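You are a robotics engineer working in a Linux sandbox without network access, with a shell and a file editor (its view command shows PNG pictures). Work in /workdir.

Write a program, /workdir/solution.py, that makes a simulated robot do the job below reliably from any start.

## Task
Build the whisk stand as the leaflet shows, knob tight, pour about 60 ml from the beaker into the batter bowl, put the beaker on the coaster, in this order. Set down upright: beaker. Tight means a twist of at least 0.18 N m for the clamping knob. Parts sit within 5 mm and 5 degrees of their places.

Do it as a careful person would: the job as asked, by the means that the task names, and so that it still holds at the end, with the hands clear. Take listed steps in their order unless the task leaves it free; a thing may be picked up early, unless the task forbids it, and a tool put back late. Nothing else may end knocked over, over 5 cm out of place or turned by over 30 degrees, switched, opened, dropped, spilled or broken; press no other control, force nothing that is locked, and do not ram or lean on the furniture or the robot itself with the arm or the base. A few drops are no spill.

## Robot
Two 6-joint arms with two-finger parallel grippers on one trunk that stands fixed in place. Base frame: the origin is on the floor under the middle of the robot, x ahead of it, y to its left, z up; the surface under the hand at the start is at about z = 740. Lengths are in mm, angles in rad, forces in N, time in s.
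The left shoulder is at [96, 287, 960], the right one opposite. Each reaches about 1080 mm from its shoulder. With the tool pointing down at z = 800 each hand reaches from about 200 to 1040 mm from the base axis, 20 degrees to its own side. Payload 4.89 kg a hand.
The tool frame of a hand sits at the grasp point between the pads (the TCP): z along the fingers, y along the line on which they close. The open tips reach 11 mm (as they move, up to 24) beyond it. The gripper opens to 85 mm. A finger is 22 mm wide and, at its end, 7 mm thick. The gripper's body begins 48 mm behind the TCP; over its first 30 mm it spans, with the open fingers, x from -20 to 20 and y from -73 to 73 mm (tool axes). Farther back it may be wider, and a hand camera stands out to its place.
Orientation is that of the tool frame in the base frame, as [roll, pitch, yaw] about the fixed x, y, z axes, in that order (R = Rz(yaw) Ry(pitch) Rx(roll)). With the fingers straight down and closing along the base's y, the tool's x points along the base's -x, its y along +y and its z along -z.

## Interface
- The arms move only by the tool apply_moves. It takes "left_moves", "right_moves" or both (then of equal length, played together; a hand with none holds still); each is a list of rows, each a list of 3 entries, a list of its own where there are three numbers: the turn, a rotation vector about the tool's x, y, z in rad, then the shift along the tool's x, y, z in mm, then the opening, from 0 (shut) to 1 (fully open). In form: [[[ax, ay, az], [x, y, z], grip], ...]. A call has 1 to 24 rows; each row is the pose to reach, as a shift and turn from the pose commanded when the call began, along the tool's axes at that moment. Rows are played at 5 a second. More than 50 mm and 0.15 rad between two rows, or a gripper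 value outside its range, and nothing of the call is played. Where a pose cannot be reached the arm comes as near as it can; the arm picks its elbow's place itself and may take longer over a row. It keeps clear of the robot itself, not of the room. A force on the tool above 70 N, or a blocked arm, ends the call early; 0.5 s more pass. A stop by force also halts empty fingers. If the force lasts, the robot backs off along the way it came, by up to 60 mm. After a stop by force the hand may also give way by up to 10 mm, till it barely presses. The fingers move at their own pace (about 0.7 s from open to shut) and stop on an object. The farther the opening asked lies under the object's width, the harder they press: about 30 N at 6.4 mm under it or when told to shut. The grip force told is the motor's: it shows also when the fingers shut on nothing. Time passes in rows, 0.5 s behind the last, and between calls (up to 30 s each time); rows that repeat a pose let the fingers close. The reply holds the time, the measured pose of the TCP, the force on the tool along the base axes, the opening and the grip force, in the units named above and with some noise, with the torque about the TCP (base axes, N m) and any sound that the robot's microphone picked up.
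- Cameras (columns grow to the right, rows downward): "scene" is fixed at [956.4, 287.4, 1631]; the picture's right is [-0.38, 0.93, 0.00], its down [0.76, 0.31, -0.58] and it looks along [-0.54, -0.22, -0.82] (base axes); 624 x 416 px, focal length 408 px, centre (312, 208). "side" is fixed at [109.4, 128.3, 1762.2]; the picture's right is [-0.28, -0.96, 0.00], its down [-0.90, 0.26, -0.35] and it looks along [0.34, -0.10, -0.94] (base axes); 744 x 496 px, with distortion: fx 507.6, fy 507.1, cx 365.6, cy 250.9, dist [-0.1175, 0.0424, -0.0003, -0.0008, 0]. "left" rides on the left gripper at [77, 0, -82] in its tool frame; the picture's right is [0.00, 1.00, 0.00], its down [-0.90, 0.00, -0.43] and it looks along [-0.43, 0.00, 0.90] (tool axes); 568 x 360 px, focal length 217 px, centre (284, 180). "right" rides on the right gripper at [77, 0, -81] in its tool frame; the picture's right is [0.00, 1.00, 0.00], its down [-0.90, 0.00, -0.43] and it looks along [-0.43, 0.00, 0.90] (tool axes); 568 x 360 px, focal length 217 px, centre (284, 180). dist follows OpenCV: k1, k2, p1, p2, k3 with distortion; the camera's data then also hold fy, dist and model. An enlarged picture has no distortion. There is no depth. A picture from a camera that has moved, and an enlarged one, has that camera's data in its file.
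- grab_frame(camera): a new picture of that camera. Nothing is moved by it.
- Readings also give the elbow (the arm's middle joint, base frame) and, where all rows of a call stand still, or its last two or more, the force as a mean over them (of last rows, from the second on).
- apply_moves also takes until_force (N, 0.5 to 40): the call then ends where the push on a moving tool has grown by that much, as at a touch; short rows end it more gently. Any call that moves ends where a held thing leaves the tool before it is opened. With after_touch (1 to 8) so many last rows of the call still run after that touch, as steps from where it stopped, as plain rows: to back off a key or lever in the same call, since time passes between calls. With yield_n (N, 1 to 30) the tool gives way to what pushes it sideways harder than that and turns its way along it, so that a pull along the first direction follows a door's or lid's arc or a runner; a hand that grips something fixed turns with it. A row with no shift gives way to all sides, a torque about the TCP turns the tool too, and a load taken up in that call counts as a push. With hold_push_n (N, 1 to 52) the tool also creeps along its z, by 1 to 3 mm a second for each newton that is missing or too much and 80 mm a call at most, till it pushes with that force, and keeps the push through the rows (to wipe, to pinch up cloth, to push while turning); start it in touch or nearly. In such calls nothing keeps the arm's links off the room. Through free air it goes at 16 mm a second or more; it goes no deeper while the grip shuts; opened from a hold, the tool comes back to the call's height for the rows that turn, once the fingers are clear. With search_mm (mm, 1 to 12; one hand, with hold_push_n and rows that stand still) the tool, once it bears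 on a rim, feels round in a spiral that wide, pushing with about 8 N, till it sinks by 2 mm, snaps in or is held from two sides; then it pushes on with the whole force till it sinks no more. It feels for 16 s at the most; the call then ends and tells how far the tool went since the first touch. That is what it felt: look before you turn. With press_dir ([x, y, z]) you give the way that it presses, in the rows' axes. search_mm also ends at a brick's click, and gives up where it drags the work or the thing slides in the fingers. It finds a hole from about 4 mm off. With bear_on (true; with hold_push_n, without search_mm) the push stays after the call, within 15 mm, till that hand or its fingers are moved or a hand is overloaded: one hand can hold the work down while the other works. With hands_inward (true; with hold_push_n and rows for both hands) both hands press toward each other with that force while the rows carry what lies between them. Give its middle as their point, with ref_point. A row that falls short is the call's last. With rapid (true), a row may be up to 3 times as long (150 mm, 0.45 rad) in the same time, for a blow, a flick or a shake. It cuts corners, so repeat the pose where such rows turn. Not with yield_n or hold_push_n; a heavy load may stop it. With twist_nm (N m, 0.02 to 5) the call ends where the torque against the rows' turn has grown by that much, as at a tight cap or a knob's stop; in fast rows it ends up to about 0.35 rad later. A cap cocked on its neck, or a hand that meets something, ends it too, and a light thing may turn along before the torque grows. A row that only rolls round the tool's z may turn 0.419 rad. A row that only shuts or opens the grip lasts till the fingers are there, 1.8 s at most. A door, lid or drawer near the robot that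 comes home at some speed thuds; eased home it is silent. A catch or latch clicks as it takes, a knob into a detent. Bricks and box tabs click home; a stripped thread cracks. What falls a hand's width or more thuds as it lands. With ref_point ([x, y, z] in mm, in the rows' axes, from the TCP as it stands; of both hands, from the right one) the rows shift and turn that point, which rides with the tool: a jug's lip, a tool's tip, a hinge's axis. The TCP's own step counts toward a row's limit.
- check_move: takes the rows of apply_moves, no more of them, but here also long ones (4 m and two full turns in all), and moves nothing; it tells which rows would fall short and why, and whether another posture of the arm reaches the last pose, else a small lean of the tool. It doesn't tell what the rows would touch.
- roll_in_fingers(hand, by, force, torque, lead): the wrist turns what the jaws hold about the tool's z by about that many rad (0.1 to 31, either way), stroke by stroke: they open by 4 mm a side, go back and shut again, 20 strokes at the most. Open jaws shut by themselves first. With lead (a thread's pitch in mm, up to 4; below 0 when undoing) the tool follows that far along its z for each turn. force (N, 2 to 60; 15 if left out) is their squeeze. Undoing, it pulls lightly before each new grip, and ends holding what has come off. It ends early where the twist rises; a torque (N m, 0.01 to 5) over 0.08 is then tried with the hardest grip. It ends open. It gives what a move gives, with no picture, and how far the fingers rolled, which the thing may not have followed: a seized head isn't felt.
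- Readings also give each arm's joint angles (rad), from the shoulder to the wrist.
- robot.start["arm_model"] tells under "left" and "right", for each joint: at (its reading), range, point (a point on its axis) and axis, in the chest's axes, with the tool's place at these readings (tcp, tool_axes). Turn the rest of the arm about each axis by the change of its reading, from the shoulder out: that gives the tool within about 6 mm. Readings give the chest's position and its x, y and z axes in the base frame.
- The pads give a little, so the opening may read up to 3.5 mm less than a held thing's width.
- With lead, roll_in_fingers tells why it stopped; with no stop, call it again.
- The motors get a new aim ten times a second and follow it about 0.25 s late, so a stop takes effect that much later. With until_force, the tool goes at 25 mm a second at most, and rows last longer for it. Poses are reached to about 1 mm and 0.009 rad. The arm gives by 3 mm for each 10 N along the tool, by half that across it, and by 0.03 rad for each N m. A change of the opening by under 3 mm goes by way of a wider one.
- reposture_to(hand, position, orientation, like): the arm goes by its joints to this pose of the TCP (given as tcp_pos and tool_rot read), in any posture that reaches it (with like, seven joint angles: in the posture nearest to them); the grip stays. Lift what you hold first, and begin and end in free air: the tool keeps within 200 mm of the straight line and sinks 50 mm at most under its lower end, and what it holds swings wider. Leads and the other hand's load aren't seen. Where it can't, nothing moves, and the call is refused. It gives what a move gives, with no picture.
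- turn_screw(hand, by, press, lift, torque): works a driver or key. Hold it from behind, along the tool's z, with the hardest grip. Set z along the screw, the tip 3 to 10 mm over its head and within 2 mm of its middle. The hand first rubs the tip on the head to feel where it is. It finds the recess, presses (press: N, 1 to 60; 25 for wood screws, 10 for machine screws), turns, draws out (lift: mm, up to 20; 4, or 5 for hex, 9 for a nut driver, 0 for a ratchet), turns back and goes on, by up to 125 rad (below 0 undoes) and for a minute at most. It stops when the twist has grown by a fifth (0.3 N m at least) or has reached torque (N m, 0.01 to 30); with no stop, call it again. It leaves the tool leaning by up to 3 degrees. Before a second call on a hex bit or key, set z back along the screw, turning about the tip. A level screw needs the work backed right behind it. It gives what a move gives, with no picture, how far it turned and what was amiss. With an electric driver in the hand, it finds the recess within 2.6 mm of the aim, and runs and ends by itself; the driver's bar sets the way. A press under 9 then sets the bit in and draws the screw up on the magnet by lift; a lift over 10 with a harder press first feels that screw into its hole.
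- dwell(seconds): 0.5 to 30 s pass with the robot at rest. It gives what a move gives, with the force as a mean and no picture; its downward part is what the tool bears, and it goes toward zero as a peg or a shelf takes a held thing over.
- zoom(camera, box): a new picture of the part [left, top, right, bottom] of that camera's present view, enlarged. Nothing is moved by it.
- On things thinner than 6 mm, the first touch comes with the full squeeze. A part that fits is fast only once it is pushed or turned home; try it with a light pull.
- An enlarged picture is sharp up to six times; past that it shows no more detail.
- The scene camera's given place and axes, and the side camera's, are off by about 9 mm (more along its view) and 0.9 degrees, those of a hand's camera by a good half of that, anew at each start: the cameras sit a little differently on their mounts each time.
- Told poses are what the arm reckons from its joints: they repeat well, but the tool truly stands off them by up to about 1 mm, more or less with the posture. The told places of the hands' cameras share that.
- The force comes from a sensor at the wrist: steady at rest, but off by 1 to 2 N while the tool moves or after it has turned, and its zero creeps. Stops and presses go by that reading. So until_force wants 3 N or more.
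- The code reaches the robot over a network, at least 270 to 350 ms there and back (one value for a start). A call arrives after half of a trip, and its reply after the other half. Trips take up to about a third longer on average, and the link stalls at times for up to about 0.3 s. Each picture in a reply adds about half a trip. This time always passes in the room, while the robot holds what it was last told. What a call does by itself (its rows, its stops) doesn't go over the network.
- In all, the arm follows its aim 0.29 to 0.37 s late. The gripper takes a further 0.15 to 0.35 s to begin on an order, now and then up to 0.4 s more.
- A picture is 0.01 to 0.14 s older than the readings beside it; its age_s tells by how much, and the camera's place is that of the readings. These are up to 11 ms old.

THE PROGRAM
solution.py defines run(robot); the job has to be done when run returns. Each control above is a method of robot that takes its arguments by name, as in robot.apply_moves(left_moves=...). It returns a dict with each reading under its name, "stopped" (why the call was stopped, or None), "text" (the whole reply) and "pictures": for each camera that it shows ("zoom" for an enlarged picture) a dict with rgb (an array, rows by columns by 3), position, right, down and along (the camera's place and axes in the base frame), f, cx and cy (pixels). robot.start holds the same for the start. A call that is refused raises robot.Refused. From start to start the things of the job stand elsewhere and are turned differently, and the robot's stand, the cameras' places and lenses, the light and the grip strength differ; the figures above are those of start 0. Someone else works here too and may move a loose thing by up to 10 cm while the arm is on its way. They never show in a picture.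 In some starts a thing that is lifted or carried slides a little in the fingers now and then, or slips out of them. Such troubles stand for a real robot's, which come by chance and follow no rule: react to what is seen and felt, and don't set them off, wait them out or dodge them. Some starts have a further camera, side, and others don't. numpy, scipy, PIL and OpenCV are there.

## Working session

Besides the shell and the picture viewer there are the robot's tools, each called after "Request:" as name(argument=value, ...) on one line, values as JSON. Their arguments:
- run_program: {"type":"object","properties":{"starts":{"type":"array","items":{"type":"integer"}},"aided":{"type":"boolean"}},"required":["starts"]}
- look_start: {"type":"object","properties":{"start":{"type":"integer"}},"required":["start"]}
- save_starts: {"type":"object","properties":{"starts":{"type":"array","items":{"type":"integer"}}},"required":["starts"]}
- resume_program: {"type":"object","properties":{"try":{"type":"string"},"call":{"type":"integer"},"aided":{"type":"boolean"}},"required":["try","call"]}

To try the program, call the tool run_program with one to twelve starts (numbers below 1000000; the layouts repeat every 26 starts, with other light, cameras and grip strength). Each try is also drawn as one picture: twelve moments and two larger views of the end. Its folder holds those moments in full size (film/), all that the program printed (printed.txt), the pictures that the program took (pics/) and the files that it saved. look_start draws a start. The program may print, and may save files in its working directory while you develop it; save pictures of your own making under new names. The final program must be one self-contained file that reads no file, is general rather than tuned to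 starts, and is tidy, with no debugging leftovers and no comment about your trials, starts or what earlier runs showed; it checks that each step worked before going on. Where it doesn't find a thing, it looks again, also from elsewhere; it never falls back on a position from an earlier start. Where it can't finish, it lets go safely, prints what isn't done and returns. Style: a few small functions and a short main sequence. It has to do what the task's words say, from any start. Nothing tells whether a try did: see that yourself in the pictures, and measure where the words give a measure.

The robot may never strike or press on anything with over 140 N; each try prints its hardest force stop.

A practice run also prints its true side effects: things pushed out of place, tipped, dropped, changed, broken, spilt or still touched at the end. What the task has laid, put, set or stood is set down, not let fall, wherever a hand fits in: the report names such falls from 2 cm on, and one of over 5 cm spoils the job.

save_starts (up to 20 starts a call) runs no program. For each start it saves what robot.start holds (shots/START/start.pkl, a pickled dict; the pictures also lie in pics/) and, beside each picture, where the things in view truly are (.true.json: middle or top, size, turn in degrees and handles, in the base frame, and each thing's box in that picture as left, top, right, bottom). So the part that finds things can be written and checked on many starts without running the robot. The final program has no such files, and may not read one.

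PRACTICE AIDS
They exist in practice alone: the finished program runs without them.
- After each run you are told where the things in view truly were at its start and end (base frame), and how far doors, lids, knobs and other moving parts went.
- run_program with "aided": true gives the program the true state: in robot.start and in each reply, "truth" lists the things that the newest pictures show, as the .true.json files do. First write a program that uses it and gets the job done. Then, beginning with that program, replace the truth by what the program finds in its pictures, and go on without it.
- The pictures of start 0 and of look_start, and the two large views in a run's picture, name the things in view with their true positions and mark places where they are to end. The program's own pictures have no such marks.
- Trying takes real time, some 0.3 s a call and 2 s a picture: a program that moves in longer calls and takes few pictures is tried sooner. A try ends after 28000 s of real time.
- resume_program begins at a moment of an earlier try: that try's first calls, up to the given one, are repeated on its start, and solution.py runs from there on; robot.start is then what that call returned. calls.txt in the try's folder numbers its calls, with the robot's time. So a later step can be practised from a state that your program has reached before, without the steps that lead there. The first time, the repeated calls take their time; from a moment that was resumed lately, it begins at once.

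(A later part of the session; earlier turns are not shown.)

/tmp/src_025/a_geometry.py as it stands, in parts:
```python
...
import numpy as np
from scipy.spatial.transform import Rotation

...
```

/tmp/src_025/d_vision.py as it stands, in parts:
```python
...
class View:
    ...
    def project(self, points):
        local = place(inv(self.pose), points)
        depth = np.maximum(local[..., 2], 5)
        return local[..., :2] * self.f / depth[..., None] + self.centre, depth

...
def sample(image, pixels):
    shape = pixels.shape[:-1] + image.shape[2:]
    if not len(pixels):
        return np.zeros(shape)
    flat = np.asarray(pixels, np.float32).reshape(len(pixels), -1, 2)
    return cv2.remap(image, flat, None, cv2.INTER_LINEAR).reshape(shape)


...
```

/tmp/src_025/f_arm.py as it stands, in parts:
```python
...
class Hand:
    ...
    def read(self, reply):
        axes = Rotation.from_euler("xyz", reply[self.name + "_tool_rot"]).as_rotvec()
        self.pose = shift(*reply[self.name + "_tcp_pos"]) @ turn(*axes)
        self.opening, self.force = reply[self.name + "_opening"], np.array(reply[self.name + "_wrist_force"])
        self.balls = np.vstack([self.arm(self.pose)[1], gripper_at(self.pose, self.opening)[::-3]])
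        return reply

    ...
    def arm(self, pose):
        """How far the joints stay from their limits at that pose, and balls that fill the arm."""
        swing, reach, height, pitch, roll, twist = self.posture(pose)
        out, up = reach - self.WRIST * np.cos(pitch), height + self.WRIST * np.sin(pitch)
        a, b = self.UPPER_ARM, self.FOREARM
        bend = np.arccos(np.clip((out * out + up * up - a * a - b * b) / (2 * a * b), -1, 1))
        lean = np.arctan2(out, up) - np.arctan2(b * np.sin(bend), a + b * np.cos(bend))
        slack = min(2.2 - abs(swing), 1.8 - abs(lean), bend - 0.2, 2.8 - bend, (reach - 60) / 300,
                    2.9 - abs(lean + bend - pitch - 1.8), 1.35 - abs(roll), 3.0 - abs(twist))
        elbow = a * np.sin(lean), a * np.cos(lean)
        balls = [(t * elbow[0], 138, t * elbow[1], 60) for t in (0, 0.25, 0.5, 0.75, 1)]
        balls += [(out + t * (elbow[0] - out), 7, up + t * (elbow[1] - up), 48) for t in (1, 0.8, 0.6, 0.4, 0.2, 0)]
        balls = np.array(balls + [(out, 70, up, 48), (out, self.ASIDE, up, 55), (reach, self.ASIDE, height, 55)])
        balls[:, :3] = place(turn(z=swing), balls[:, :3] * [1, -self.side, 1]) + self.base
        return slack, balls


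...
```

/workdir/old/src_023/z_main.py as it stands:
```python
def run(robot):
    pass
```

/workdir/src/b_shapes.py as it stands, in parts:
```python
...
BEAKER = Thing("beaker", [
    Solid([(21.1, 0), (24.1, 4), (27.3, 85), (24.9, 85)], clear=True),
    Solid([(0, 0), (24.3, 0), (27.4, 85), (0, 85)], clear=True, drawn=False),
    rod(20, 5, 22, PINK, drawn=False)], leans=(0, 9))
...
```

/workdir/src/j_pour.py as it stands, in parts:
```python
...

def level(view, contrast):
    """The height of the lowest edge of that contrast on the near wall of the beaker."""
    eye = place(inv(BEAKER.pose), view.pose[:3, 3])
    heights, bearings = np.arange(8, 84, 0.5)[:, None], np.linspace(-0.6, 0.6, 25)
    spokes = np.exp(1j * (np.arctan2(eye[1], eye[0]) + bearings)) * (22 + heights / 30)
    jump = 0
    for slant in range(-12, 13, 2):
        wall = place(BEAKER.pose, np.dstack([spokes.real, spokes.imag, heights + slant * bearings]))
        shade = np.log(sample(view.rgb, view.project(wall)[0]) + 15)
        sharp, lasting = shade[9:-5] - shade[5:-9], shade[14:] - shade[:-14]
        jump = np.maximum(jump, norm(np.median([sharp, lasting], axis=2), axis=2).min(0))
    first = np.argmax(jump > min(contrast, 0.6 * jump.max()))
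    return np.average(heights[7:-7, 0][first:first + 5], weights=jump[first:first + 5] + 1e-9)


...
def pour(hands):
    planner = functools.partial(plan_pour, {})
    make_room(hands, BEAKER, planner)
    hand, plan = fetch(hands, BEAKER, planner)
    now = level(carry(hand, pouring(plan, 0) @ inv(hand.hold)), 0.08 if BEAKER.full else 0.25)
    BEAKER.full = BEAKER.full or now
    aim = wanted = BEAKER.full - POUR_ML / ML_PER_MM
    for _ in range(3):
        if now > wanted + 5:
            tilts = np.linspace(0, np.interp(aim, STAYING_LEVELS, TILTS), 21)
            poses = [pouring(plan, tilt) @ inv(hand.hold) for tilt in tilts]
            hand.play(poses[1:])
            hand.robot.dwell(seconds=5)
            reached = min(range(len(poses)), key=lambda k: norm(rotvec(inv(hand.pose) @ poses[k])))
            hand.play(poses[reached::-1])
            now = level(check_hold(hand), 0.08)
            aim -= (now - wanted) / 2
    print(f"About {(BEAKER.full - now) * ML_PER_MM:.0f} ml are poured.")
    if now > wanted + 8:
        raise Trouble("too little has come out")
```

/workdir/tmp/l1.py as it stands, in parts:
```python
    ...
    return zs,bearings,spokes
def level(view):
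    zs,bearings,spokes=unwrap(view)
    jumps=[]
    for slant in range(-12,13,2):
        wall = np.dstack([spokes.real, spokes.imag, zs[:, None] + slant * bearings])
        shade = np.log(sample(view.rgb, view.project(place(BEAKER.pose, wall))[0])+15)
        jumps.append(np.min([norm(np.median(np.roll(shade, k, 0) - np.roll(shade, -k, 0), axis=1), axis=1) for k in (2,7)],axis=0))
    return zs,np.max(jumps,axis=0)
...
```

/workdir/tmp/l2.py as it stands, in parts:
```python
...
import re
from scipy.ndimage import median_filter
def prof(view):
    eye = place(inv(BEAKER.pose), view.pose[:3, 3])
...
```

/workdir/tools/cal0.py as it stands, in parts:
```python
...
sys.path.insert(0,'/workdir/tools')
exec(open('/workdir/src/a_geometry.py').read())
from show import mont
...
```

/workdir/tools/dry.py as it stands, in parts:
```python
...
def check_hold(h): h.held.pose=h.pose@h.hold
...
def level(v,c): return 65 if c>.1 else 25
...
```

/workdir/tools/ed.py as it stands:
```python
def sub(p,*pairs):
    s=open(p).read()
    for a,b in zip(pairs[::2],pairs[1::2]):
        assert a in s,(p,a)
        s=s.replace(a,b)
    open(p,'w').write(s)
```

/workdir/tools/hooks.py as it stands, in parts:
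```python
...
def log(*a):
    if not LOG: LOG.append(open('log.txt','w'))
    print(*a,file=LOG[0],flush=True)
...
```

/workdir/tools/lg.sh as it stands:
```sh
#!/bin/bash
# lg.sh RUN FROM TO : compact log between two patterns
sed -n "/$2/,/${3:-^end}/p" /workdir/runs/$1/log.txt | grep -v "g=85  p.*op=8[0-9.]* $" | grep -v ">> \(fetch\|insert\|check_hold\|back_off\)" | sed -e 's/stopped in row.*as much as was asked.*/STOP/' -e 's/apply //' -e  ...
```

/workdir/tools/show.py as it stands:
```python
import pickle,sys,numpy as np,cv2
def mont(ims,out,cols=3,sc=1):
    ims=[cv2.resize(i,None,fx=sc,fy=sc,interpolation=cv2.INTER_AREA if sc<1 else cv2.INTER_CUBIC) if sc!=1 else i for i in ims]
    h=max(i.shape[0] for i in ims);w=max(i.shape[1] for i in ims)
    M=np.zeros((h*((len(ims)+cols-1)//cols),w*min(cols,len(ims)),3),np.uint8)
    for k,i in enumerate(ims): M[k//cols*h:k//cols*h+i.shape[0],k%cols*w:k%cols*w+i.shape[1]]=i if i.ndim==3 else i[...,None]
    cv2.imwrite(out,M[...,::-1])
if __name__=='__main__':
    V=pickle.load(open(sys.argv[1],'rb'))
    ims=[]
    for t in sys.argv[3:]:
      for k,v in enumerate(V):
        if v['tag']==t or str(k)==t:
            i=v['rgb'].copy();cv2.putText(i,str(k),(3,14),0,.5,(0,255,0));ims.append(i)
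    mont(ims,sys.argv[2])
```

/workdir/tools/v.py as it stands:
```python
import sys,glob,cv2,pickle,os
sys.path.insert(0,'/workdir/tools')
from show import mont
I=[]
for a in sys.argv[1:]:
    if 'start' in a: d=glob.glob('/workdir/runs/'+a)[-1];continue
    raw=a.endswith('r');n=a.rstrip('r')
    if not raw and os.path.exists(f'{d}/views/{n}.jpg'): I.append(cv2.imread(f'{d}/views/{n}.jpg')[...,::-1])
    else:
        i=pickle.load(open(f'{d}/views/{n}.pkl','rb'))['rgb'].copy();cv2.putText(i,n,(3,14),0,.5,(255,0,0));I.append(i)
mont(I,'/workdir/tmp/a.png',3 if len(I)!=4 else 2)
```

View /workdir/tmp/a.png

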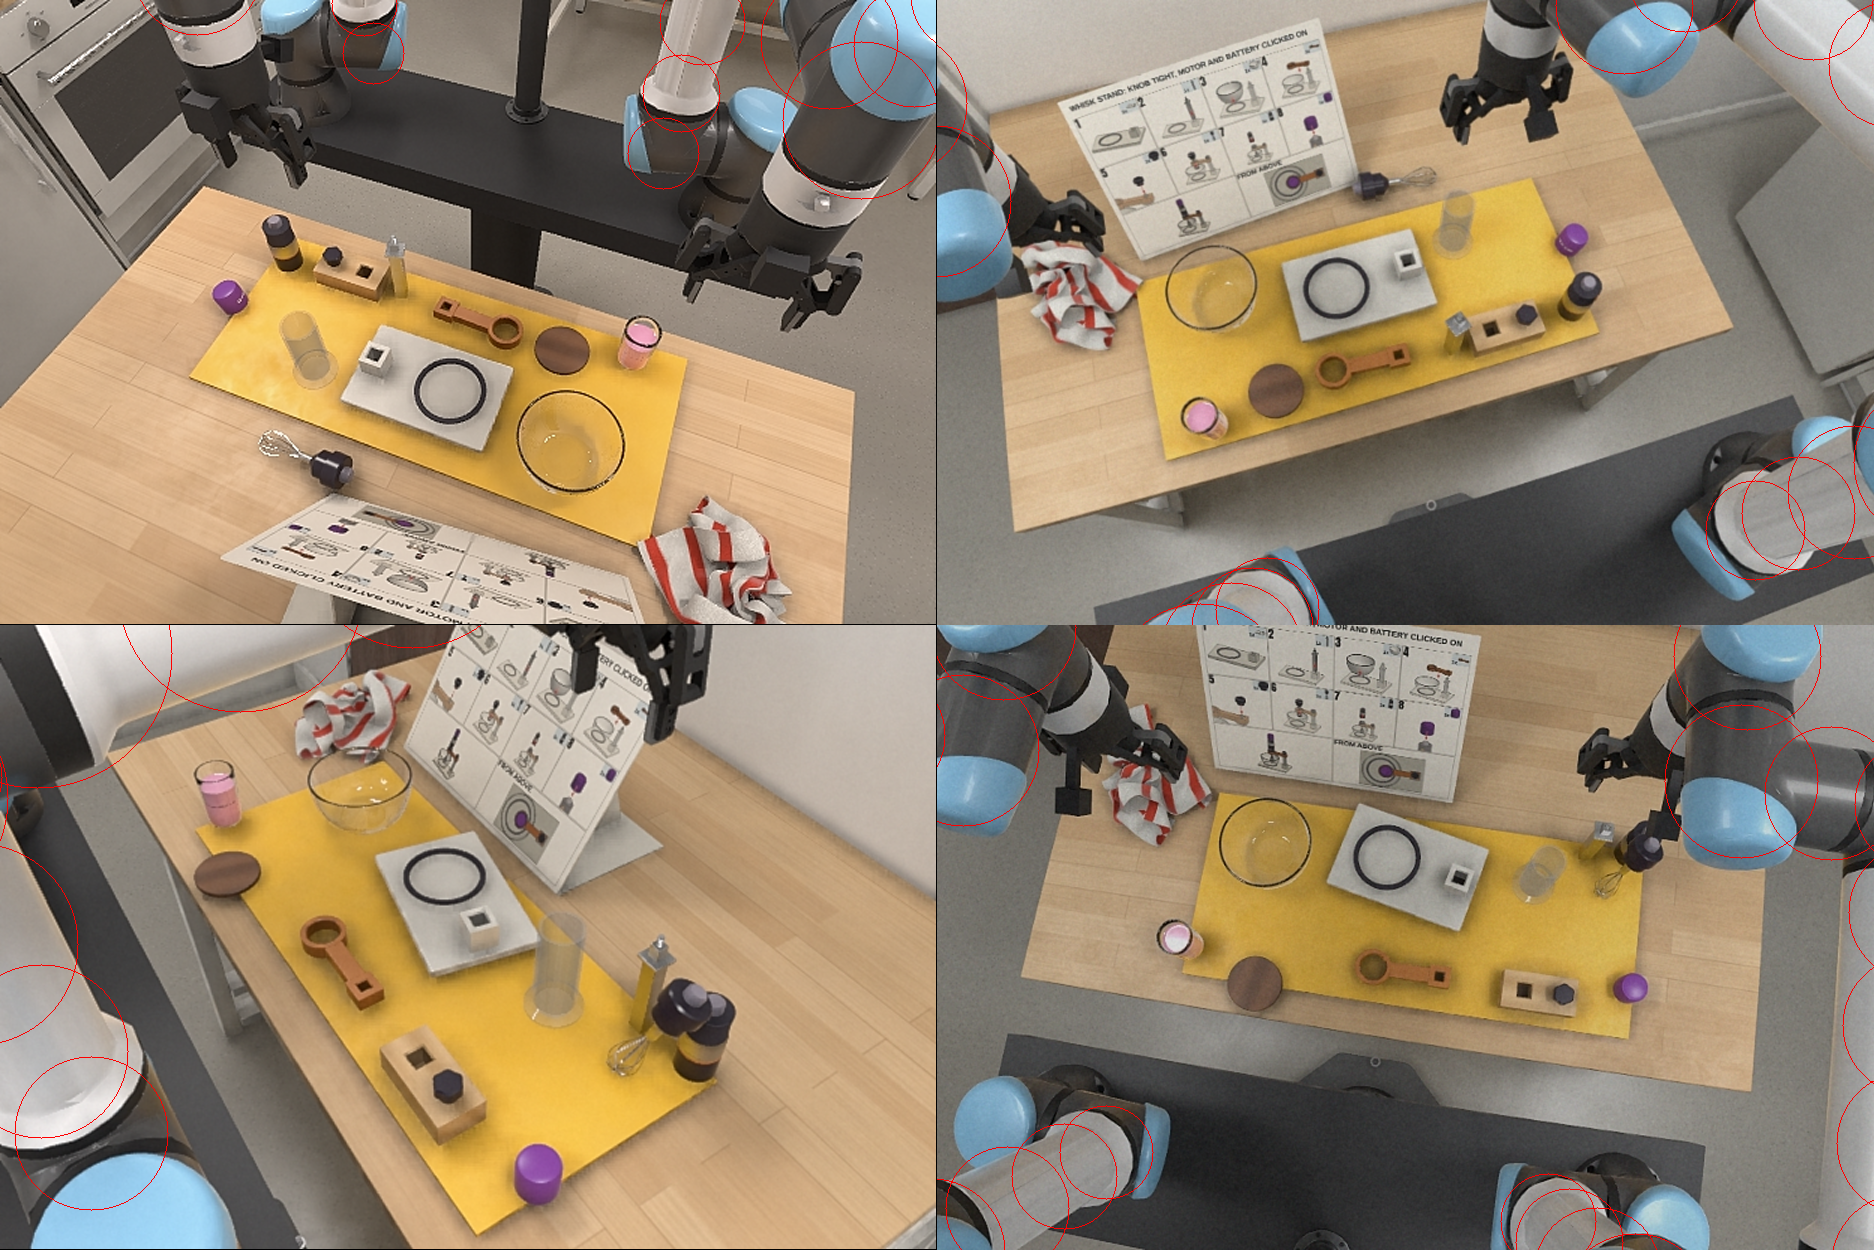

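```bash
cd /workdir && cat runs/027_start11/printed.txt; tools/lg.sh 027_start11 "mount .'bowl" "mount .'holder arm" 200 | head -24; echo; tools/lg.sh 027_start18 "mount .'whisk" "mount .'motor" 200 | grep -v "choose" | head -36
```

```text
Trouble: the holder arm was missed.
About 58 ml are poured.
Done.
>> mount ['bowl'] cpu 10.7 
>> choose ['holder arm'] cpu 0.2 right grip [ -3. 0. 27.51 0. 180. 0. ] w 34 open 60
 fit holder arm v[111, 113] like 0.69 moved [-0.26 -0.71 -0.81 0.02 0.35 0.11] at [247.15 108.68 748.13] err [-0.26 -1.24 0.04] tilt 0.1/0
#114 295s r n=4 g=60 p=[248.9, 106.1, 820.7] F=[1.0, -0.4, 4.7] op=60.4 
 fit holder arm v[111, 113, 115] like 0.67 moved [ 0.16 -0.02 0.2 0.03 -0.09 -0.02] at [247.34 108.67 748.31] err [-0.1 -1.26 0.24] tilt 0.2/0
#116 299s r n=4 g=60 {8} p=[248.0, 106.2, 776.0] F=[-0.2, -0.3, 0.3] op=60.4 
#117 302s r n=2 g=0 p=[248.1, 106.2, 776.1] F=[0.0, -0.2, 0.2] op=0.0 
#118 304s r n=2 g=60 p=[248.1, 106.2, 776.1] F=[-0.1, -0.1, 0.3] op=59.6 
!! fetch the holder arm was missed
!! mount the holder arm was missed
#119 314s r n=13 g=60 {25} p=[247.6, 105.5, 999.8] F=[0.0, 0.0, -0.8] op=59.6 
>> find [] cpu 18.7 
 holder arm [301.06 139.45 748.7 0.01 -0.24 109.99] 0.60 err [-0.41 -1.06 0.57] tilt 0.2/0
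>> choose ['holder arm'] cpu 0.2 right grip [ -3. 0. 27.51 180. -0. 0. ] w 34 open 60
 fit holder arm v[149, 151] like 0.59 moved [ 0.38 0.39 0.38 0.16 -0.26 0.1 ] at [301.39 139.84 749.14] err [-0.03 -0.66 0.95] tilt 0.5/0
#152 426s r n=6 g=60 p=[302.5, 136.4, 822.2] F=[-2.1, 1.9, -8.3] op=60.4 
 fit holder arm v[149, 151, 153] like 0.69 moved [-0.08 -0.09 -0.1 -0.09 0.21 -0.03] at [301.31 139.74 749.02] err [-0.11 -0.75 0.84] tilt 0.3/0
#154 431s r n=4 g=60 {8} p=[302.0, 136.7, 775.8] F=[-0.5, -0.2, 0.2] op=60.4 
#155 433s r n=2 g=0 p=[302.1, 136.7, 775.9] F=[-0.4, -0.2, 0.4] op=34.0 
#156 435s r n=6 g=0 p=[302.1, 136.6, 806.4] F=[-0.2, -0.1, -1.4] op=34.0 
 fit holder arm v[157] like 0.67 moved [ 0.18 -0.44 0.25 -0. -0.23 -0.04] at [300.69 139.6 779.25] err [-0.7 0.14 0.26] tilt 0.2/0
 fit holder arm v[157] like 0.74 moved [-0.9 -0.7 1.67 0.06 -0.82 -0.19] at [300.85 138.38 777.81] err [-0.43 -0.92 -0.57] tilt 0.6/0
#158 444s r n=24 g=0 p=[444.5, 17.3, 960.3] F=[1.1, -1.1, 4.5] op=34.0 
#159 446s r n=10 g=0 p=[488.2, -38.4, 971.6] F=[1.9, -1.6, 6.4] op=34.0 

>> mount ['whisk'] cpu 8.6 
 fit motor v[157, 159] like 0.74 moved [ 0.41 -1.55 -0.41 0.44 0.11 0. ] at [ 558.56 -266.96 748.51] err [-0.39 -1.42 0.51] tilt 0.4/0
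#160 576s r n=10 g=74 p=[559.0, -272.6, 854.8] F=[1.3, -3.8, -4.8] op=73.9 
 fit motor v[157, 159, 161] like 0.71 moved [ 0.05 0.03 -0.09 -0.05 0.01 0. ] at [ 558.61 -266.97 748.42] err [-0.35 -1.39 0.42] tilt 0.4/0
#162 581s r n=4 g=74 {8} p=[559.2, -271.7, 808.5] F=[0.0, -0.2, 0.0] op=73.9 
#163 583s r n=2 g=0 p=[559.3, -271.8, 808.7] F=[-0.6, 0.1, 0.8] op=48.5 
#164 585s r n=7 g=0 p=[559.4, -271.5, 838.3] F=[-0.2, -0.2, -2.9] op=48.5 
 fit motor v[165] like 0.76 moved [ 0.16 0.47 0.26 -0.03 -0.08 0.03] at [ 558.13 -266.29 777.75] err [ 0.42 -1.04 -0.26] tilt 0.7/0
 fit motor v[165] like 0.80 moved [ 0.09 0.73 0.53 -0.04 0.06 0.04] at [ 557.84 -266.23 777.61] err [ 0.12 -0.84 -0.39] tilt 0.6/0
#166 589s r n=24 g=0 p=[560.0, -271.7, 1043.9] F=[-0.3, -0.4, 0.1] op=0.0 stopped in row 7 (right hand): the held thing left the tool; the commanded pose is now the measured one
!! mount the motor slipped out
>> find [] cpu 15.9 
 motor [ 559.09 -261.15 748.96 0.16 -0.02 -154.23] 0.79 err [-1.09 -0.1 0.96] tilt 0.1/0
 fit motor v[196, 198] like 0.73 moved [ 0.35 -1.5 -0.41 0.37 0.11 0. ] at [ 559.32 -262.28 748.54] err [-0.74 -1.6 0.54] tilt 0.4/0
#199 696s r n=10 g=74 p=[560.1, -267.5, 854.5] F=[-0.1, 0.3, 0.0] op=74.4 
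 fit motor v[196, 198, 200] like 0.73 moved [-0. 0.03 0.02 0.01 0.02 0. ] at [ 559.3 -262.24 748.56] err [-0.74 -1.57 0.56] tilt 0.4/0
#201 701s r n=4 g=74 {8} p=[560.0, -267.4, 808.9] F=[-0.2, 0.2, 0.1] op=74.4 
#202 704s r n=2 g=0 p=[560.2, -267.4, 809.1] F=[-0.9, 0.3, 0.6] op=48.0 
#203 706s r n=7 g=0 p=[559.6, -267.0, 838.9] F=[0.1, 0.0, -3.1] op=48.0 
 fit motor v[204] like 0.75 moved [ 0.02 0.44 0.12 -0.03 -0.03 0.03] at [ 558.59 -261.87 778.25] err [-0.37 -1.11 0.25] tilt 0.3/0
 fit motor v[204] like 0.81 moved [ 0.01 0.78 0.21 -0.04 0.08 0.03] at [ 558.26 -261.95 778.19] err [-0.71 -1.07 0.19] tilt 0.2/0
#205 711s r n=24 g=0 p=[568.2, -234.3, 1045.9] F=[-0.7, -0.2, 0.7] op=0.0 heard: thud | stopped in row 13 (right hand): the held thing left the tool; the commanded pose is now the measured one
!! mount the motor slipped out
>> find [] cpu 13.8 
 motor [ 559.87 -260.87 749.13 0.21 -0.04 -154.21] 0.79 err [-1.35 0.18 1.13] tilt 0.2/0
 fit motor v[235, 237] like 0.73 moved [ 0.64 -1.62 -0.6 0.42 0.26 0. ] at [ 560.25 -262.09 748.54] err [-0.71 -1.44 0.54] tilt 0.4/0
#238 815s r n=10 g=74 p=[562.2, -267.3, 854.2] F=[-0.2, -0.4, 0.3] op=73.9 
 fit motor v[235, 237, 239] like 0.73 moved [ 0.04 0.01 0.04 -0.02 -0.02 -0. ] at [ 560.32 -262.1 748.58] err [-0.67 -1.43 0.58] tilt 0.4/0
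#240 820s r n=4 g=74 {8} p=[561.6, -266.8, 809.1] F=[0.0, -0.3, 0.3] op=73.9 
#241 822s r n=2 g=0 p=[561.8, -266.9, 809.3] F=[0.1, 0.0, 0.0] op=48.7 
#242 825s r n=7 g=0 p=[561.5, -266.4, 839.5] F=[0.1, 0.1, -3.1] op=48.7 
 fit motor v[243] like 0.79 moved [-0.22 0.47 0.16 -0.03 -0.08 0.03] at [ 559.5 -261.52 778.81] err [-0.45 -0.81 0.81] tilt 0.4/0
 fit motor v[243] like 0.81 moved [-0.51 0.62 0.77 0.01 0.18 -0.01] at [ 559.29 -261.18 778.59] err [-0.79 -0.25 0.59] tilt 0.1/0
#244 832s r n=24 g=0 p=[616.8, -154.3, 1013.3] F=[-1.4, 0.5, 0.3] op=48.7 
#245 836s r n=16 g=0 p=[641.7, -10.4, 1027.7] F=[-0.7, 3.5, 3.9] op=48.7 
 fit motor v[246] like 0.31 moved [-0.37 -0.42 -0.08 0.02 0.03 -0.02] at [646.48 -10.97 967.28] err [-0.36 1.03 2.28] tilt 0.2/1
```

```bash
cd /workdir && cp -r src /tmp/src_027 && python3 - <<'E'
exec(open('tools/ed.py').read())
sub('src/a_geometry.py','from scipy.spatial','from scipy.ndimage import median_filter\nfrom scipy.spatial')
sub('src/j_pour.py','''def level(view, contrast):
    """The height of the lowest edge of that contrast on the near wall of the beaker."""''','''def level(view):
    """The height at which the batter's even colour ends on the near wall of the beaker; thin marks don't count."""''',
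'''        shade = np.log(sample(view.rgb, view.project(wall)[0]) + 15)
''','''        shade = median_filter(np.log(sample(view.rgb, view.project(wall)[0]) + 15), (25, 1, 1), mode="nearest")
''','''    first = np.argmax(jump > min(contrast, 0.6 * jump.max()))
    return np.average(heights[7:-7, 0][first:first + 5], weights=jump[first:first + 5] + 1e-9)
''','''    first = np.argmax(jump > min(0.05, 0.6 * jump.max()))
    return heights[7 + first + np.argmax(jump[first:first + 12]), 0]
''',', 0.08 if BEAKER.full else 0.25)',')','check_hold(hand), 0.08)','check_hold(hand))')
sub('src/f_arm.py','''        balls = np.array(balls + [(out, 70, up, 48), (out, self.ASIDE, up, 55), (reach, self.ASIDE, height, 55)])
''','''        balls += [(out + t * (reach - out), self.ASIDE, up + t * (height - up), 64) for t in (-0.15, 1)]
        balls = np.array(balls + [(out, -18, up, 64), (out, 70, up, 52)])
''')
E
cat tmp/nopour.py; grep -n level tools/dry.py; cat tools/dryall.sh
```

```text
TILTS=rad((20,20,20,20))
_lv=level
def level(v,c): _lv(v,c);return 65 if c>.1 else 25
19:def level(v,c): return 65 if c>.1 else 25
cd /workdir
python3 tools/dry.py 0 1 2 3 4 6 7 9 > tmp/o1.txt 2>&1 &
python3 tools/dry.py 10 11 12 13 16 17 18 19 > tmp/o2.txt 2>&1; wait; cat tmp/o1.txt tmp/o2.txt | grep -v -E "^Done|^About|^Not done" | uniq | cut -c1-400
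```

```bash
cd /workdir && sed -i 's/def level(v,c): _lv(v,c);return 65 if c>.1 else 25/def level(v): _lv(v);return 25 if BEAKER.full else 65/' tmp/nopour.py && sed -i 's/def level(v,c): return 65 if c>.1 else 25/def level(v): return 25 if BEAKER.full else 65/' tools/dry.py && cat tools/dry.py && time bash tools/dryall.sh
```

```text
exec(open('/workdir/tools/dev.py').read());exec(open('/workdir/src/z_main.py').read())
class Dry:
    class Refused(Exception): pass
    def __init__(s,start): s.start=start;s.r={k:v for k,v in start.items() if k!='pictures'};s.t=0;s.width=0
    def apply_moves(s,**k):
        n='left' if 'left_moves' in k else 'right';rows=k[n+'_moves'];s.t+=len(rows)*.2+.9
        T=shift(*s.r[n+'_tcp_pos'])@turn(*Rotation.from_euler('xyz',s.r[n+'_tool_rot']).as_rotvec());last=np.eye(4)
        for a,p,g in rows:
            W=shift(*p)@turn(*a);d=inv(last)@W;last=W
            assert norm(d[:3,3])<=50 and norm(rotvec(d))<=.15,'row too long'
        T=T@W;s.r.update({n+'_tcp_pos':T[:3,3],n+'_tool_rot':Rotation.from_matrix(T[:3,:3]).as_euler('xyz'),n+'_opening':g*85 or s.width,'text':'heard: snap','stopped':None})
        return s.r
    def dwell(s,**k): pass
Hand.look=lambda s,p=None:None
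def refit(*a): pass
def check_hold(h): h.held.pose=h.pose@h.hold
def tighten(h): pass
def lower(h,f): h.go(seat(h.held)@inv(h.hold));return 0
def level(v): return 25 if BEAKER.full else 65
_choose=choose
def choose(hands,thing,plan,*a):
    t=time.process_time()
    r=_choose(hands,thing,plan,*a)
    if not r:
        if thing not in SEEN and 'X' in os.environ: SEEN.append(thing);explain(hands,thing,plan)
        OUT.append(f'NO {thing.name}');return r
    h,g,o=r;h.robot.width=g.width;p=plan(h,g)
    OUT.append(f"{thing.name[:4]}:{h.name[0]} t{np.degrees(np.arccos(np.clip(-g.pose[2,2],-1,1))):.0f} {pick_cost(h,thing,g)[0]:.1f}+{p[0]:.1f}"+(f' cpu{time.process_time()-t:.0f}' if time.process_time()-t>2 else '')+(f' {np.degrees([*p[1][:2],p[1][2]+facing(g)]).round()}' if thing is BEAKER else ''))
    return r
def seek(*a): pass
_route=route
def route(hand,goal):
    try: return _route(hand,goal)
    except Trouble:
        if 'r' not in SEEN:
            SEEN.append('r');print('ROUTE',hand.name,hand.held and hand.held.name)
            for p in (hand.pose,goal): print('   ',p[:3,3],hand.posture(p),[(round(room_at(hand,shift(z=z)@p)),why(hand,shift(z=z)@p,max(hand.opening,85*hand.grip),[hand.held])[1]) for z in (0,22,44,66,100,150,200,300)])
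        raise
for s in () if "LIB" in globals() else sys.argv[1:] or (0,1,2,3,4,6,7,9,10,11,12,13,16,17,18,19):
    M,F=pickle.load(open(f'/workdir/tmp/found{s}.pkl','rb'));OUT=[];SEEN=[]
    f=f'/workdir/tmp/spots{s}.pkl'
    if not os.path.exists(f): pickle.dump(Cues(load(s)[0],high=(1170,640,TABLE_Z+8)).bare_spots(),open(f,'wb'))
    BARE_SPOTS[:]=pickle.load(open(f,'rb'))
    def survey(hands):
        for t in THINGS:t.pose=F[t.name];t.seated=False;t.full=None
    R=Dry(pickle.load(open(f'/workdir/shots/{int(s)%20}/start.pkl','rb')));t=time.process_time()
    run(R);print(s,len(BARE_SPOTS),'spots',f'{R.t:.0f}s cpu {time.process_time()-t:.0f}',' | '.join(OUT),flush=True)
Traceback (most recent call last):
  File "/workdir/tools/dry.py", line 47, in <module>
    run(R);print(s,len(BARE_SPOTS),'spots',f'{R.t:.0f}s cpu {time.process_time()-t:.0f}',' | '.join(OUT),flush=True)
    ~~~^^^
  File "<string>", line 49, in run
  File "<string>", line 18, in attempt
  File "/workdir/src/g_look.py", line 50, in survey
    first_calibration(hands, views)
    ~~~~~~~~~~~~~~~~~^^^^^^^^^^^^^^
  File "/workdir/src/g_look.py", line 39, in first_calibration
    for guess in guesses(FOOT, Cues(views, high=(1170, 640, TABLE_Z + 70)))[:5]:
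                               ~~~~^^^^^^^^^^^^^^^^^^^^^^^^^^^^^^^^^^^^^^^
  File "/workdir/src/e_search.py", line 14, in __init__
    layers = [self.layers(view, (self.low + high) / 2) for view in views]
              ~~~~~~~~~~~^^^^^^^^^^^^^^^^^^^^^^^^^^^^^
  File "/workdir/src/e_search.py", line 40, in layers
    blur = 0.3 * self.CELL * view.f / norm(middle - view.pose[:3, 3])
                             ^^^^^^
AttributeError: 'NoneType' object has no attribute 'f'
Traceback (most recent call last):
  File "/workdir/tools/dry.py", line 47, in <module>
    run(R);print(s,len(BARE_SPOTS),'spots',f'{R.t:.0f}s cpu {time.process_time()-t:.0f}',' | '.join(OUT),flush=True)
    ~~~^^^
  File "<string>", line 49, in run
  File "<string>", line 18, in attempt
  File "/workdir/src/g_look.py", line 50, in survey
    first_calibration(hands, views)
    ~~~~~~~~~~~~~~~~~^^^^^^^^^^^^^^
  File "/workdir/src/g_look.py", line 39, in first_calibration
    for guess in guesses(FOOT, Cues(views, high=(1170, 640, TABLE_Z + 70)))[:5]:
                               ~~~~^^^^^^^^^^^^^^^^^^^^^^^^^^^^^^^^^^^^^^^
  File "/workdir/src/e_search.py", line 14, in __init__
    layers = [self.layers(view, (self.low + high) / 2) for view in views]
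              ~~~~~~~~~~~^^^^^^^^^^^^^^^^^^^^^^^^^^^^^
  File "/workdir/src/e_search.py", line 40, in layers
    blur = 0.3 * self.CELL * view.f / norm(middle - view.pose[:3, 3])
                             ^^^^^^
AttributeError: 'NoneType' object has no attribute 'f'
real	0m0.726s
user	0m1.272s
sys	0m0.112s
```

```bash
cd /workdir && sed -i "s/^    R=Dry(/    STEPS[0]=('look',survey,[])\n    R=Dry(/" tools/dry.py && time bash tools/dryall.sh
```

```text
0 110 spots 357s cpu 23 colu:l t0 0.9+0.4 | colu:l t0 0.9+0.4 | bowl:l t10 1.1+0.4 | bowl:l t10 1.1+0.4 | hold:r t0 1.6+0.5 | hold:r t0 1.6+0.5 | knob:l t0 1.1+0.6 | knob:l t0 1.1+0.6 | whis:l t75 3.8+1.6 | whis:l t75 3.8+1.6 | moto:l t45 1.3+0.7 | moto:l t45 1.3+0.7 | batt:r t25 1.1+0.6 | batt:r t25 1.1+0.6 | beak:r t52 1.6+2.4 cpu8 [ 30. -60.  65.] | beak:r t52 1.6+2.4 [ 30. -60.  65.]
1 130 spots 380s cpu 23 colu:l t0 1.0+0.4 | colu:l t0 1.0+0.4 | bowl:l t10 1.1+0.4 | bowl:l t10 1.1+0.4 | hold:l t0 2.9+0.5 | hold:l t0 2.9+0.5 | knob:l t0 1.4+0.6 | knob:l t0 1.4+0.6 | NO whisk | whis:r t90 4.6+0.5 | whis:r t90 4.6+0.5 | whis:r t45 1.5+1.0 | whis:r t45 1.5+1.0 | moto:r t45 1.3+0.7 | moto:r t45 1.3+0.7 | batt:r t25 1.5+0.6 | batt:r t25 1.5+0.6 | beak:l t52 1.6+2.4 cpu6 [ 30.  40. 
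2 105 spots 383s cpu 19 colu:l t0 1.3+0.4 | colu:l t0 1.3+0.4 | bowl:l t10 1.1+0.4 | bowl:l t10 1.1+0.4 | hold:l t0 1.9+0.5 | hold:l t0 1.9+0.5 | whis:r t75 1.4+0.5 | knob:l t0 1.4+0.6 | knob:l t0 1.4+0.6 | whis:r t30 1.7+0.7 | whis:r t30 1.7+0.7 | moto:r t45 1.4+0.7 | moto:r t45 1.4+0.7 | batt:r t25 1.3+0.6 | batt:r t25 1.3+0.6 | beak:l t52 1.7+2.7 cpu4 [  0.  60. -55.] | beak:l t52 1.7+2.7 [  0.
3 96 spots 373s cpu 23 colu:r t0 0.9+0.4 | colu:r t0 0.9+0.4 | bowl:l t10 1.1+0.4 | bowl:l t10 1.1+0.4 | hold:l t0 1.7+0.5 | hold:l t0 1.7+0.5 | knob:r t0 2.2+0.6 | knob:r t0 2.2+0.6 | whis:r t0 1.0+0.6 | whis:r t0 1.0+0.6 | moto:r t45 1.3+0.7 | moto:r t45 1.3+0.7 | batt:r t25 1.4+0.6 | batt:r t25 1.4+0.6 | beak:l t52 1.6+2.5 cpu6 [ 15. -60.  55.] | beak:l t52 1.6+2.5 [ 15. -60.  55.]
4 77 spots 381s cpu 24 colu:r t0 0.9+0.4 | colu:r t0 0.9+0.4 | bowl:l t10 1.1+0.4 | bowl:l t10 1.1+0.4 | hold:r t0 1.8+0.6 | hold:r t0 1.8+0.6 | knob:l t0 1.1+0.6 cpu2 | knob:l t0 1.1+0.6 cpu2 | whis:r t75 1.4+2.0 | whis:r t75 1.4+2.0 | moto:l t45 1.4+0.7 cpu2 | moto:l t45 1.4+0.7 cpu2 | batt:r t25 1.1+0.6 | batt:r t25 1.1+0.6 | beak:l t52 1.5+3.2 cpu3 [ 45. -40.  65.] | beak:l t52 1.5+3.2 [ 45. -
6 100 spots 367s cpu 23 colu:r t45 2.1+0.8 | colu:r t45 2.1+0.8 | bowl:l t10 1.1+0.4 | bowl:l t10 1.1+0.4 | hold:l t0 2.4+0.5 | hold:l t0 2.4+0.5 | knob:r t0 2.0+0.6 | knob:r t0 2.0+0.6 | whis:l t0 1.1+0.6 cpu2 | whis:l t0 1.1+0.6 cpu2 | moto:r t45 1.7+0.7 | moto:r t45 1.7+0.7 | batt:r t25 2.2+0.6 | batt:r t25 2.2+0.6 | beak:l t52 1.5+2.6 cpu7 [ 30.  40. -65.] | beak:l t52 1.5+2.6 [ 30.  40. -65.]
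7 84 spots 379s cpu 24 colu:r t0 0.9+0.4 | colu:r t0 0.9+0.4 | bowl:l t10 1.1+0.4 | bowl:l t10 1.1+0.4 | hold:r t20 3.0+0.4 | hold:r t20 3.0+0.4 | knob:l t0 1.2+0.6 cpu2 | knob:l t0 1.2+0.6 cpu2 | whis:r t45 1.6+1.0 | whis:r t45 1.6+1.0 | moto:r t45 1.7+0.7 | moto:r t45 1.7+0.7 | batt:r t0 1.1+0.4 | batt:r t0 1.1+0.4 | beak:l t52 1.5+2.5 cpu7 [ 30.  40. -65.] | beak:l t52 1.5+2.5 [ 30.  40. -65.]
9 87 spots 422s cpu 27 NO column | NO column | batt:r t0 1.1+0.5 | batt:r t0 1.1+0.5 | colu:r t75 4.7+4.6 | colu:r t75 4.7+4.6 | bowl:l t10 1.1+0.4 | bowl:l t10 1.1+0.4 | whis:r t90 6.0+0.5 | hold:r t0 1.7+0.5 | hold:r t0 1.7+0.5 | knob:l t0 1.1+0.6 cpu2 | knob:l t0 1.1+0.6 cpu2 | whis:r t60 1.4+1.3 | whis:r t60 1.4+1.3 | moto:r t45 1.6+0.7 | moto:r t45 1.6+0.7 | batt:r t0 1.0+0.4 | batt:r t0 1.0+
10 70 spots 360s cpu 23 colu:l t0 0.9+0.4 | colu:l t0 0.9+0.4 | bowl:l t10 1.1+0.4 | bowl:l t10 1.1+0.4 | hold:l t20 3.2+0.6 | hold:l t20 3.2+0.6 | knob:l t0 1.3+0.6 | knob:l t0 1.3+0.6 | whis:r t60 1.3+1.2 | whis:r t60 1.3+1.2 | moto:r t45 1.4+0.7 | moto:r t45 1.4+0.7 | batt:l t0 1.4+0.4 | batt:l t0 1.4+0.4 | beak:r t52 1.7+2.3 cpu8 [-15. -40.  65.] | beak:r t52 1.7+2.3 [-15. -40.  65.]
11 113 spots 336s cpu 20 colu:l t0 1.0+0.4 | colu:l t0 1.0+0.4 | bowl:l t10 1.1+0.4 | bowl:l t10 1.1+0.4 | hold:r t0 2.0+0.5 | hold:r t0 2.0+0.5 | knob:r t0 2.4+0.6 cpu2 | knob:r t0 2.4+0.6 | whis:r t45 1.6+1.1 | whis:r t45 1.6+1.1 | moto:l t45 1.6+0.7 | moto:l t45 1.6+0.7 | batt:l t25 1.3+0.6 | batt:l t25 1.3+0.6 | beak:l t52 1.7+2.6 cpu4 [ 30.  40. -65.] | beak:l t52 1.7+2.6 [ 30.  40. -65.]
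12 70 spots 354s cpu 22 colu:l t0 0.9+0.4 | colu:l t0 0.9+0.4 | bowl:l t10 1.1+0.4 | bowl:l t10 1.1+0.4 | hold:r t0 2.5+0.5 | hold:r t0 2.5+0.5 | knob:l t0 1.1+0.6 | knob:l t0 1.1+0.6 | whis:r t60 1.5+1.4 | whis:r t60 1.5+1.4 | moto:r t45 1.3+0.7 | moto:r t45 1.3+0.7 | batt:r t0 1.1+0.4 | batt:r t0 1.1+0.4 | beak:r t52 1.6+2.3 cpu6 [ 30. -60.  65.] | beak:r t52 1.6+2.3 [ 30. -60.  65.]
13 115 spots 369s cpu 22 colu:r t45 2.1+0.7 | colu:r t45 2.1+0.7 | bowl:l t10 1.1+0.4 | bowl:l t10 1.1+0.4 | whis:l t75 1.3+0.5 | hold:l t0 2.4+0.5 | hold:l t0 2.4+0.5 | knob:r t0 2.6+0.6 | knob:r t0 2.6+0.6 | whis:r t60 1.4+1.4 | whis:r t60 1.4+1.4 | moto:r t45 1.3+0.7 | moto:r t45 1.3+0.7 | batt:l t25 1.3+0.6 | batt:l t25 1.3+0.6 | beak:l t52 1.6+3.1 cpu5 [  0. -40.  55.] | beak:l t52 1.6+3.1 [ 
16 134 spots 396s cpu 28 whis:r t45 1.4+0.7 cpu6 | colu:r t0 1.0+0.4 | colu:r t0 1.0+0.4 | bowl:l t10 1.1+0.4 | bowl:l t10 1.1+0.4 | hold:r t0 1.7+0.5 | hold:r t0 1.7+0.5 | knob:l t0 1.1+0.6 cpu2 | knob:l t0 1.1+0.6 cpu2 | whis:r t30 1.7+0.7 | whis:r t30 1.7+0.7 | moto:r t75 1.3+1.1 | moto:r t75 1.3+1.1 | batt:r t0 1.1+0.5 | batt:r t0 1.1+0.5 | beak:l t52 1.5+2.5 cpu5 [ 30.  40. -65.] | beak:l t52
17 103 spots 391s cpu 23 whis:l t75 2.5+0.5 | colu:l t0 1.0+0.4 | colu:l t0 1.0+0.4 | bowl:l t10 1.1+0.4 | bowl:l t10 1.1+0.4 | hold:r t0 1.9+0.5 | hold:r t0 1.9+0.5 | knob:l t0 1.1+0.6 | knob:l t0 1.1+0.6 | whis:l t45 1.5+0.9 | whis:l t45 1.5+0.9 | moto:r t45 1.3+0.7 | moto:r t45 1.3+0.7 | batt:r t0 1.1+0.4 | batt:r t0 1.1+0.4 | beak:r t52 1.4+2.3 cpu6 [ 15. -60.  65.] | beak:r t52 1.4+2.3 [ 15. 
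18 62 spots 335s cpu 24 colu:r t0 1.0+0.4 | colu:r t0 1.0+0.4 | bowl:l t10 1.1+0.4 | bowl:l t10 1.1+0.4 | hold:l t0 1.7+0.5 | hold:l t0 1.7+0.5 | knob:l t0 1.2+0.6 | knob:l t0 1.2+0.6 cpu2 | whis:r t60 1.5+1.3 | whis:r t60 1.5+1.3 | moto:r t45 1.4+0.7 | moto:r t45 1.4+0.7 | batt:r t25 1.1+0.6 | batt:r t25 1.1+0.6 | beak:r t52 1.5+2.3 cpu6 [ 15. -60.  65.] | beak:r t52 1.5+2.3 [ 15. -60.  65.]
19 86 spots 354s cpu 22 colu:r t60 1.7+1.2 | colu:r t60 1.7+1.2 | bowl:r t10 1.1+0.4 | bowl:r t10 1.1+0.4 | hold:l t0 2.0+0.5 | hold:l t0 2.0+0.5 | knob:r t0 2.3+0.6 | knob:r t0 2.3+0.6 | whis:r t30 2.1+0.7 | whis:r t30 2.1+0.7 | moto:r t45 1.7+0.8 | moto:r t45 1.7+0.8 | batt:r t0 1.1+0.4 | batt:r t0 1.1+0.4 | beak:l t52 1.5+2.6 cpu8 [ 30.  40. -65.] | beak:l t52 1.5+2.6 [ 30.  40. -65.]
real	3m7.486s
user	6m10.815s
sys	0m0.200s
```

```bash
cd /workdir && cat > tools/margins.py <<'E'
import re,glob,collections,sys,numpy as np
D=collections.defaultdict(list);M=collections.defaultdict(list)
for f in [g for a in sys.argv[1:] for g in sorted(glob.glob(f'/workdir/runs/{a}*/log.txt'))]:
    L=open(f).read().splitlines();run=f.split('/')[-2].replace('start','')
    for i,l in enumerate(L):
        m=re.match(r'   fit (.*) v\[(.*)\] like ([\d.]+)',l)
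        if m:
            nxt=' '.join(L[i+1:i+3])
            kind='seat' if 'check_seat' in L[i+1] else 'hold' if 'check_hold' in nxt and ',' not in m[2] and L[i+1][0]!='#' else 'base' if ',' not in m[2] else 'pick'
            if kind!='hold': D[kind,m[1]].append((float(m[3]),run,m[2].split(', ')[-1]))
        m=re.match(r">> check_seat .*'(.*)'\] .* miss \[(.*)\]",l)
        if m: v=np.array(m[2].split(),float);M[m[1]].append((np.hypot(*v[:2]),v[2]))
for k in sorted(D): print(*k,len(D[k]),'med',np.median([d[0] for d in D[k]]).round(2),*[f'{a}:{b}:{c}' for a,b,c in sorted(D[k])[:3]])
for k,v in M.items(): v=np.array(v);print(k,'xy max %.1f z %.1f..%.1f'%(v[:,0].max(),v[:,1].min(),v[:,1].max()))
E
python3 tools/margins.py 027
```

```text
base coaster 7 med 0.51 0.33:027_7:242 0.47:027_10:238 0.49:027_12:326
base column 8 med 0.45 0.36:027_7:104 0.41:027_8:101 0.42:027_18:91
base foot 16 med 0.64 0.43:027_11:64 0.55:027_10:67 0.57:027_12:41
base holder arm 16 med 0.62 0.37:027_12:149 0.45:027_10:142 0.46:027_4:238
base motor 8 med 0.55 0.39:027_15:194 0.53:027_10:196 0.53:027_7:210
base whisk 8 med 0.61 0.52:027_8:182 0.54:027_4:266 0.57:027_11:240
pick battery 25 med 0.56 0.48:027_15:187 0.48:027_7:201 0.51:027_10:186
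pick beaker 18 med 0.58 0.45:027_8:226 0.51:027_11:283 0.53:027_15:209
pick bowl 30 med 0.76 0.63:027_12:56 0.66:027_10:58 0.71:027_11:74
pick coaster 1 med 0.7 0.7:027_10:214
pick column 16 med 0.47 0.39:027_15:31 0.4:027_7:34 0.42:027_12:31
pick holder arm 18 med 0.62 0.51:027_8:91 0.55:027_15:83 0.59:027_11:151
pick knob 19 med 0.51 0.08:027_4:163 0.36:027_18:107 0.42:027_15:108
pick motor 20 med 0.7 0.63:027_10:160 0.63:027_7:175 0.64:027_11:232
pick whisk 16 med 0.57 0.44:027_15:134 0.45:027_15:136 0.48:027_4:228
seat battery 8 med 0.59 0.51:027_7:221 0.56:027_11:277 0.57:027_15:205
seat beaker 7 med 0.63 0.25:027_8:251 0.6:027_15:236 0.62:027_10:248
seat bowl 8 med 0.76 0.71:027_10:77 0.72:027_11:107 0.74:027_7:88
seat column 8 med 0.44 0.38:027_15:50 0.4:027_11:51 0.42:027_7:52
seat holder arm 8 med 0.65 0.57:027_8:113 0.59:027_15:102 0.61:027_7:114
seat knob 8 med 0.56 0.47:027_15:128 0.49:027_11:198 0.49:027_7:143
seat motor 8 med 0.57 0.51:027_15:180 0.54:027_7:196 0.56:027_11:251
seat whisk 8 med 0.58 0.52:027_8:168 0.54:027_18:154 0.54:027_4:249
column xy max 0.9 z -1.4..0.6
bowl xy max 1.6 z -0.5..1.3
holder arm xy max 1.8 z -1.5..1.8
knob xy max 3.0 z 0.0..1.1
whisk xy max 4.2 z -2.4..-0.1
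motor xy max 3.4 z -1.1..0.9
battery xy max 1.6 z -1.1..1.1
beaker xy max 2.1 z 0.6..2.0
```

```bash
cd /workdir && python3 tools/v.py 027_start8 249r 251 027_start7 242 104 027_start15 50 027_start12 149
```

```text
(no output)
```

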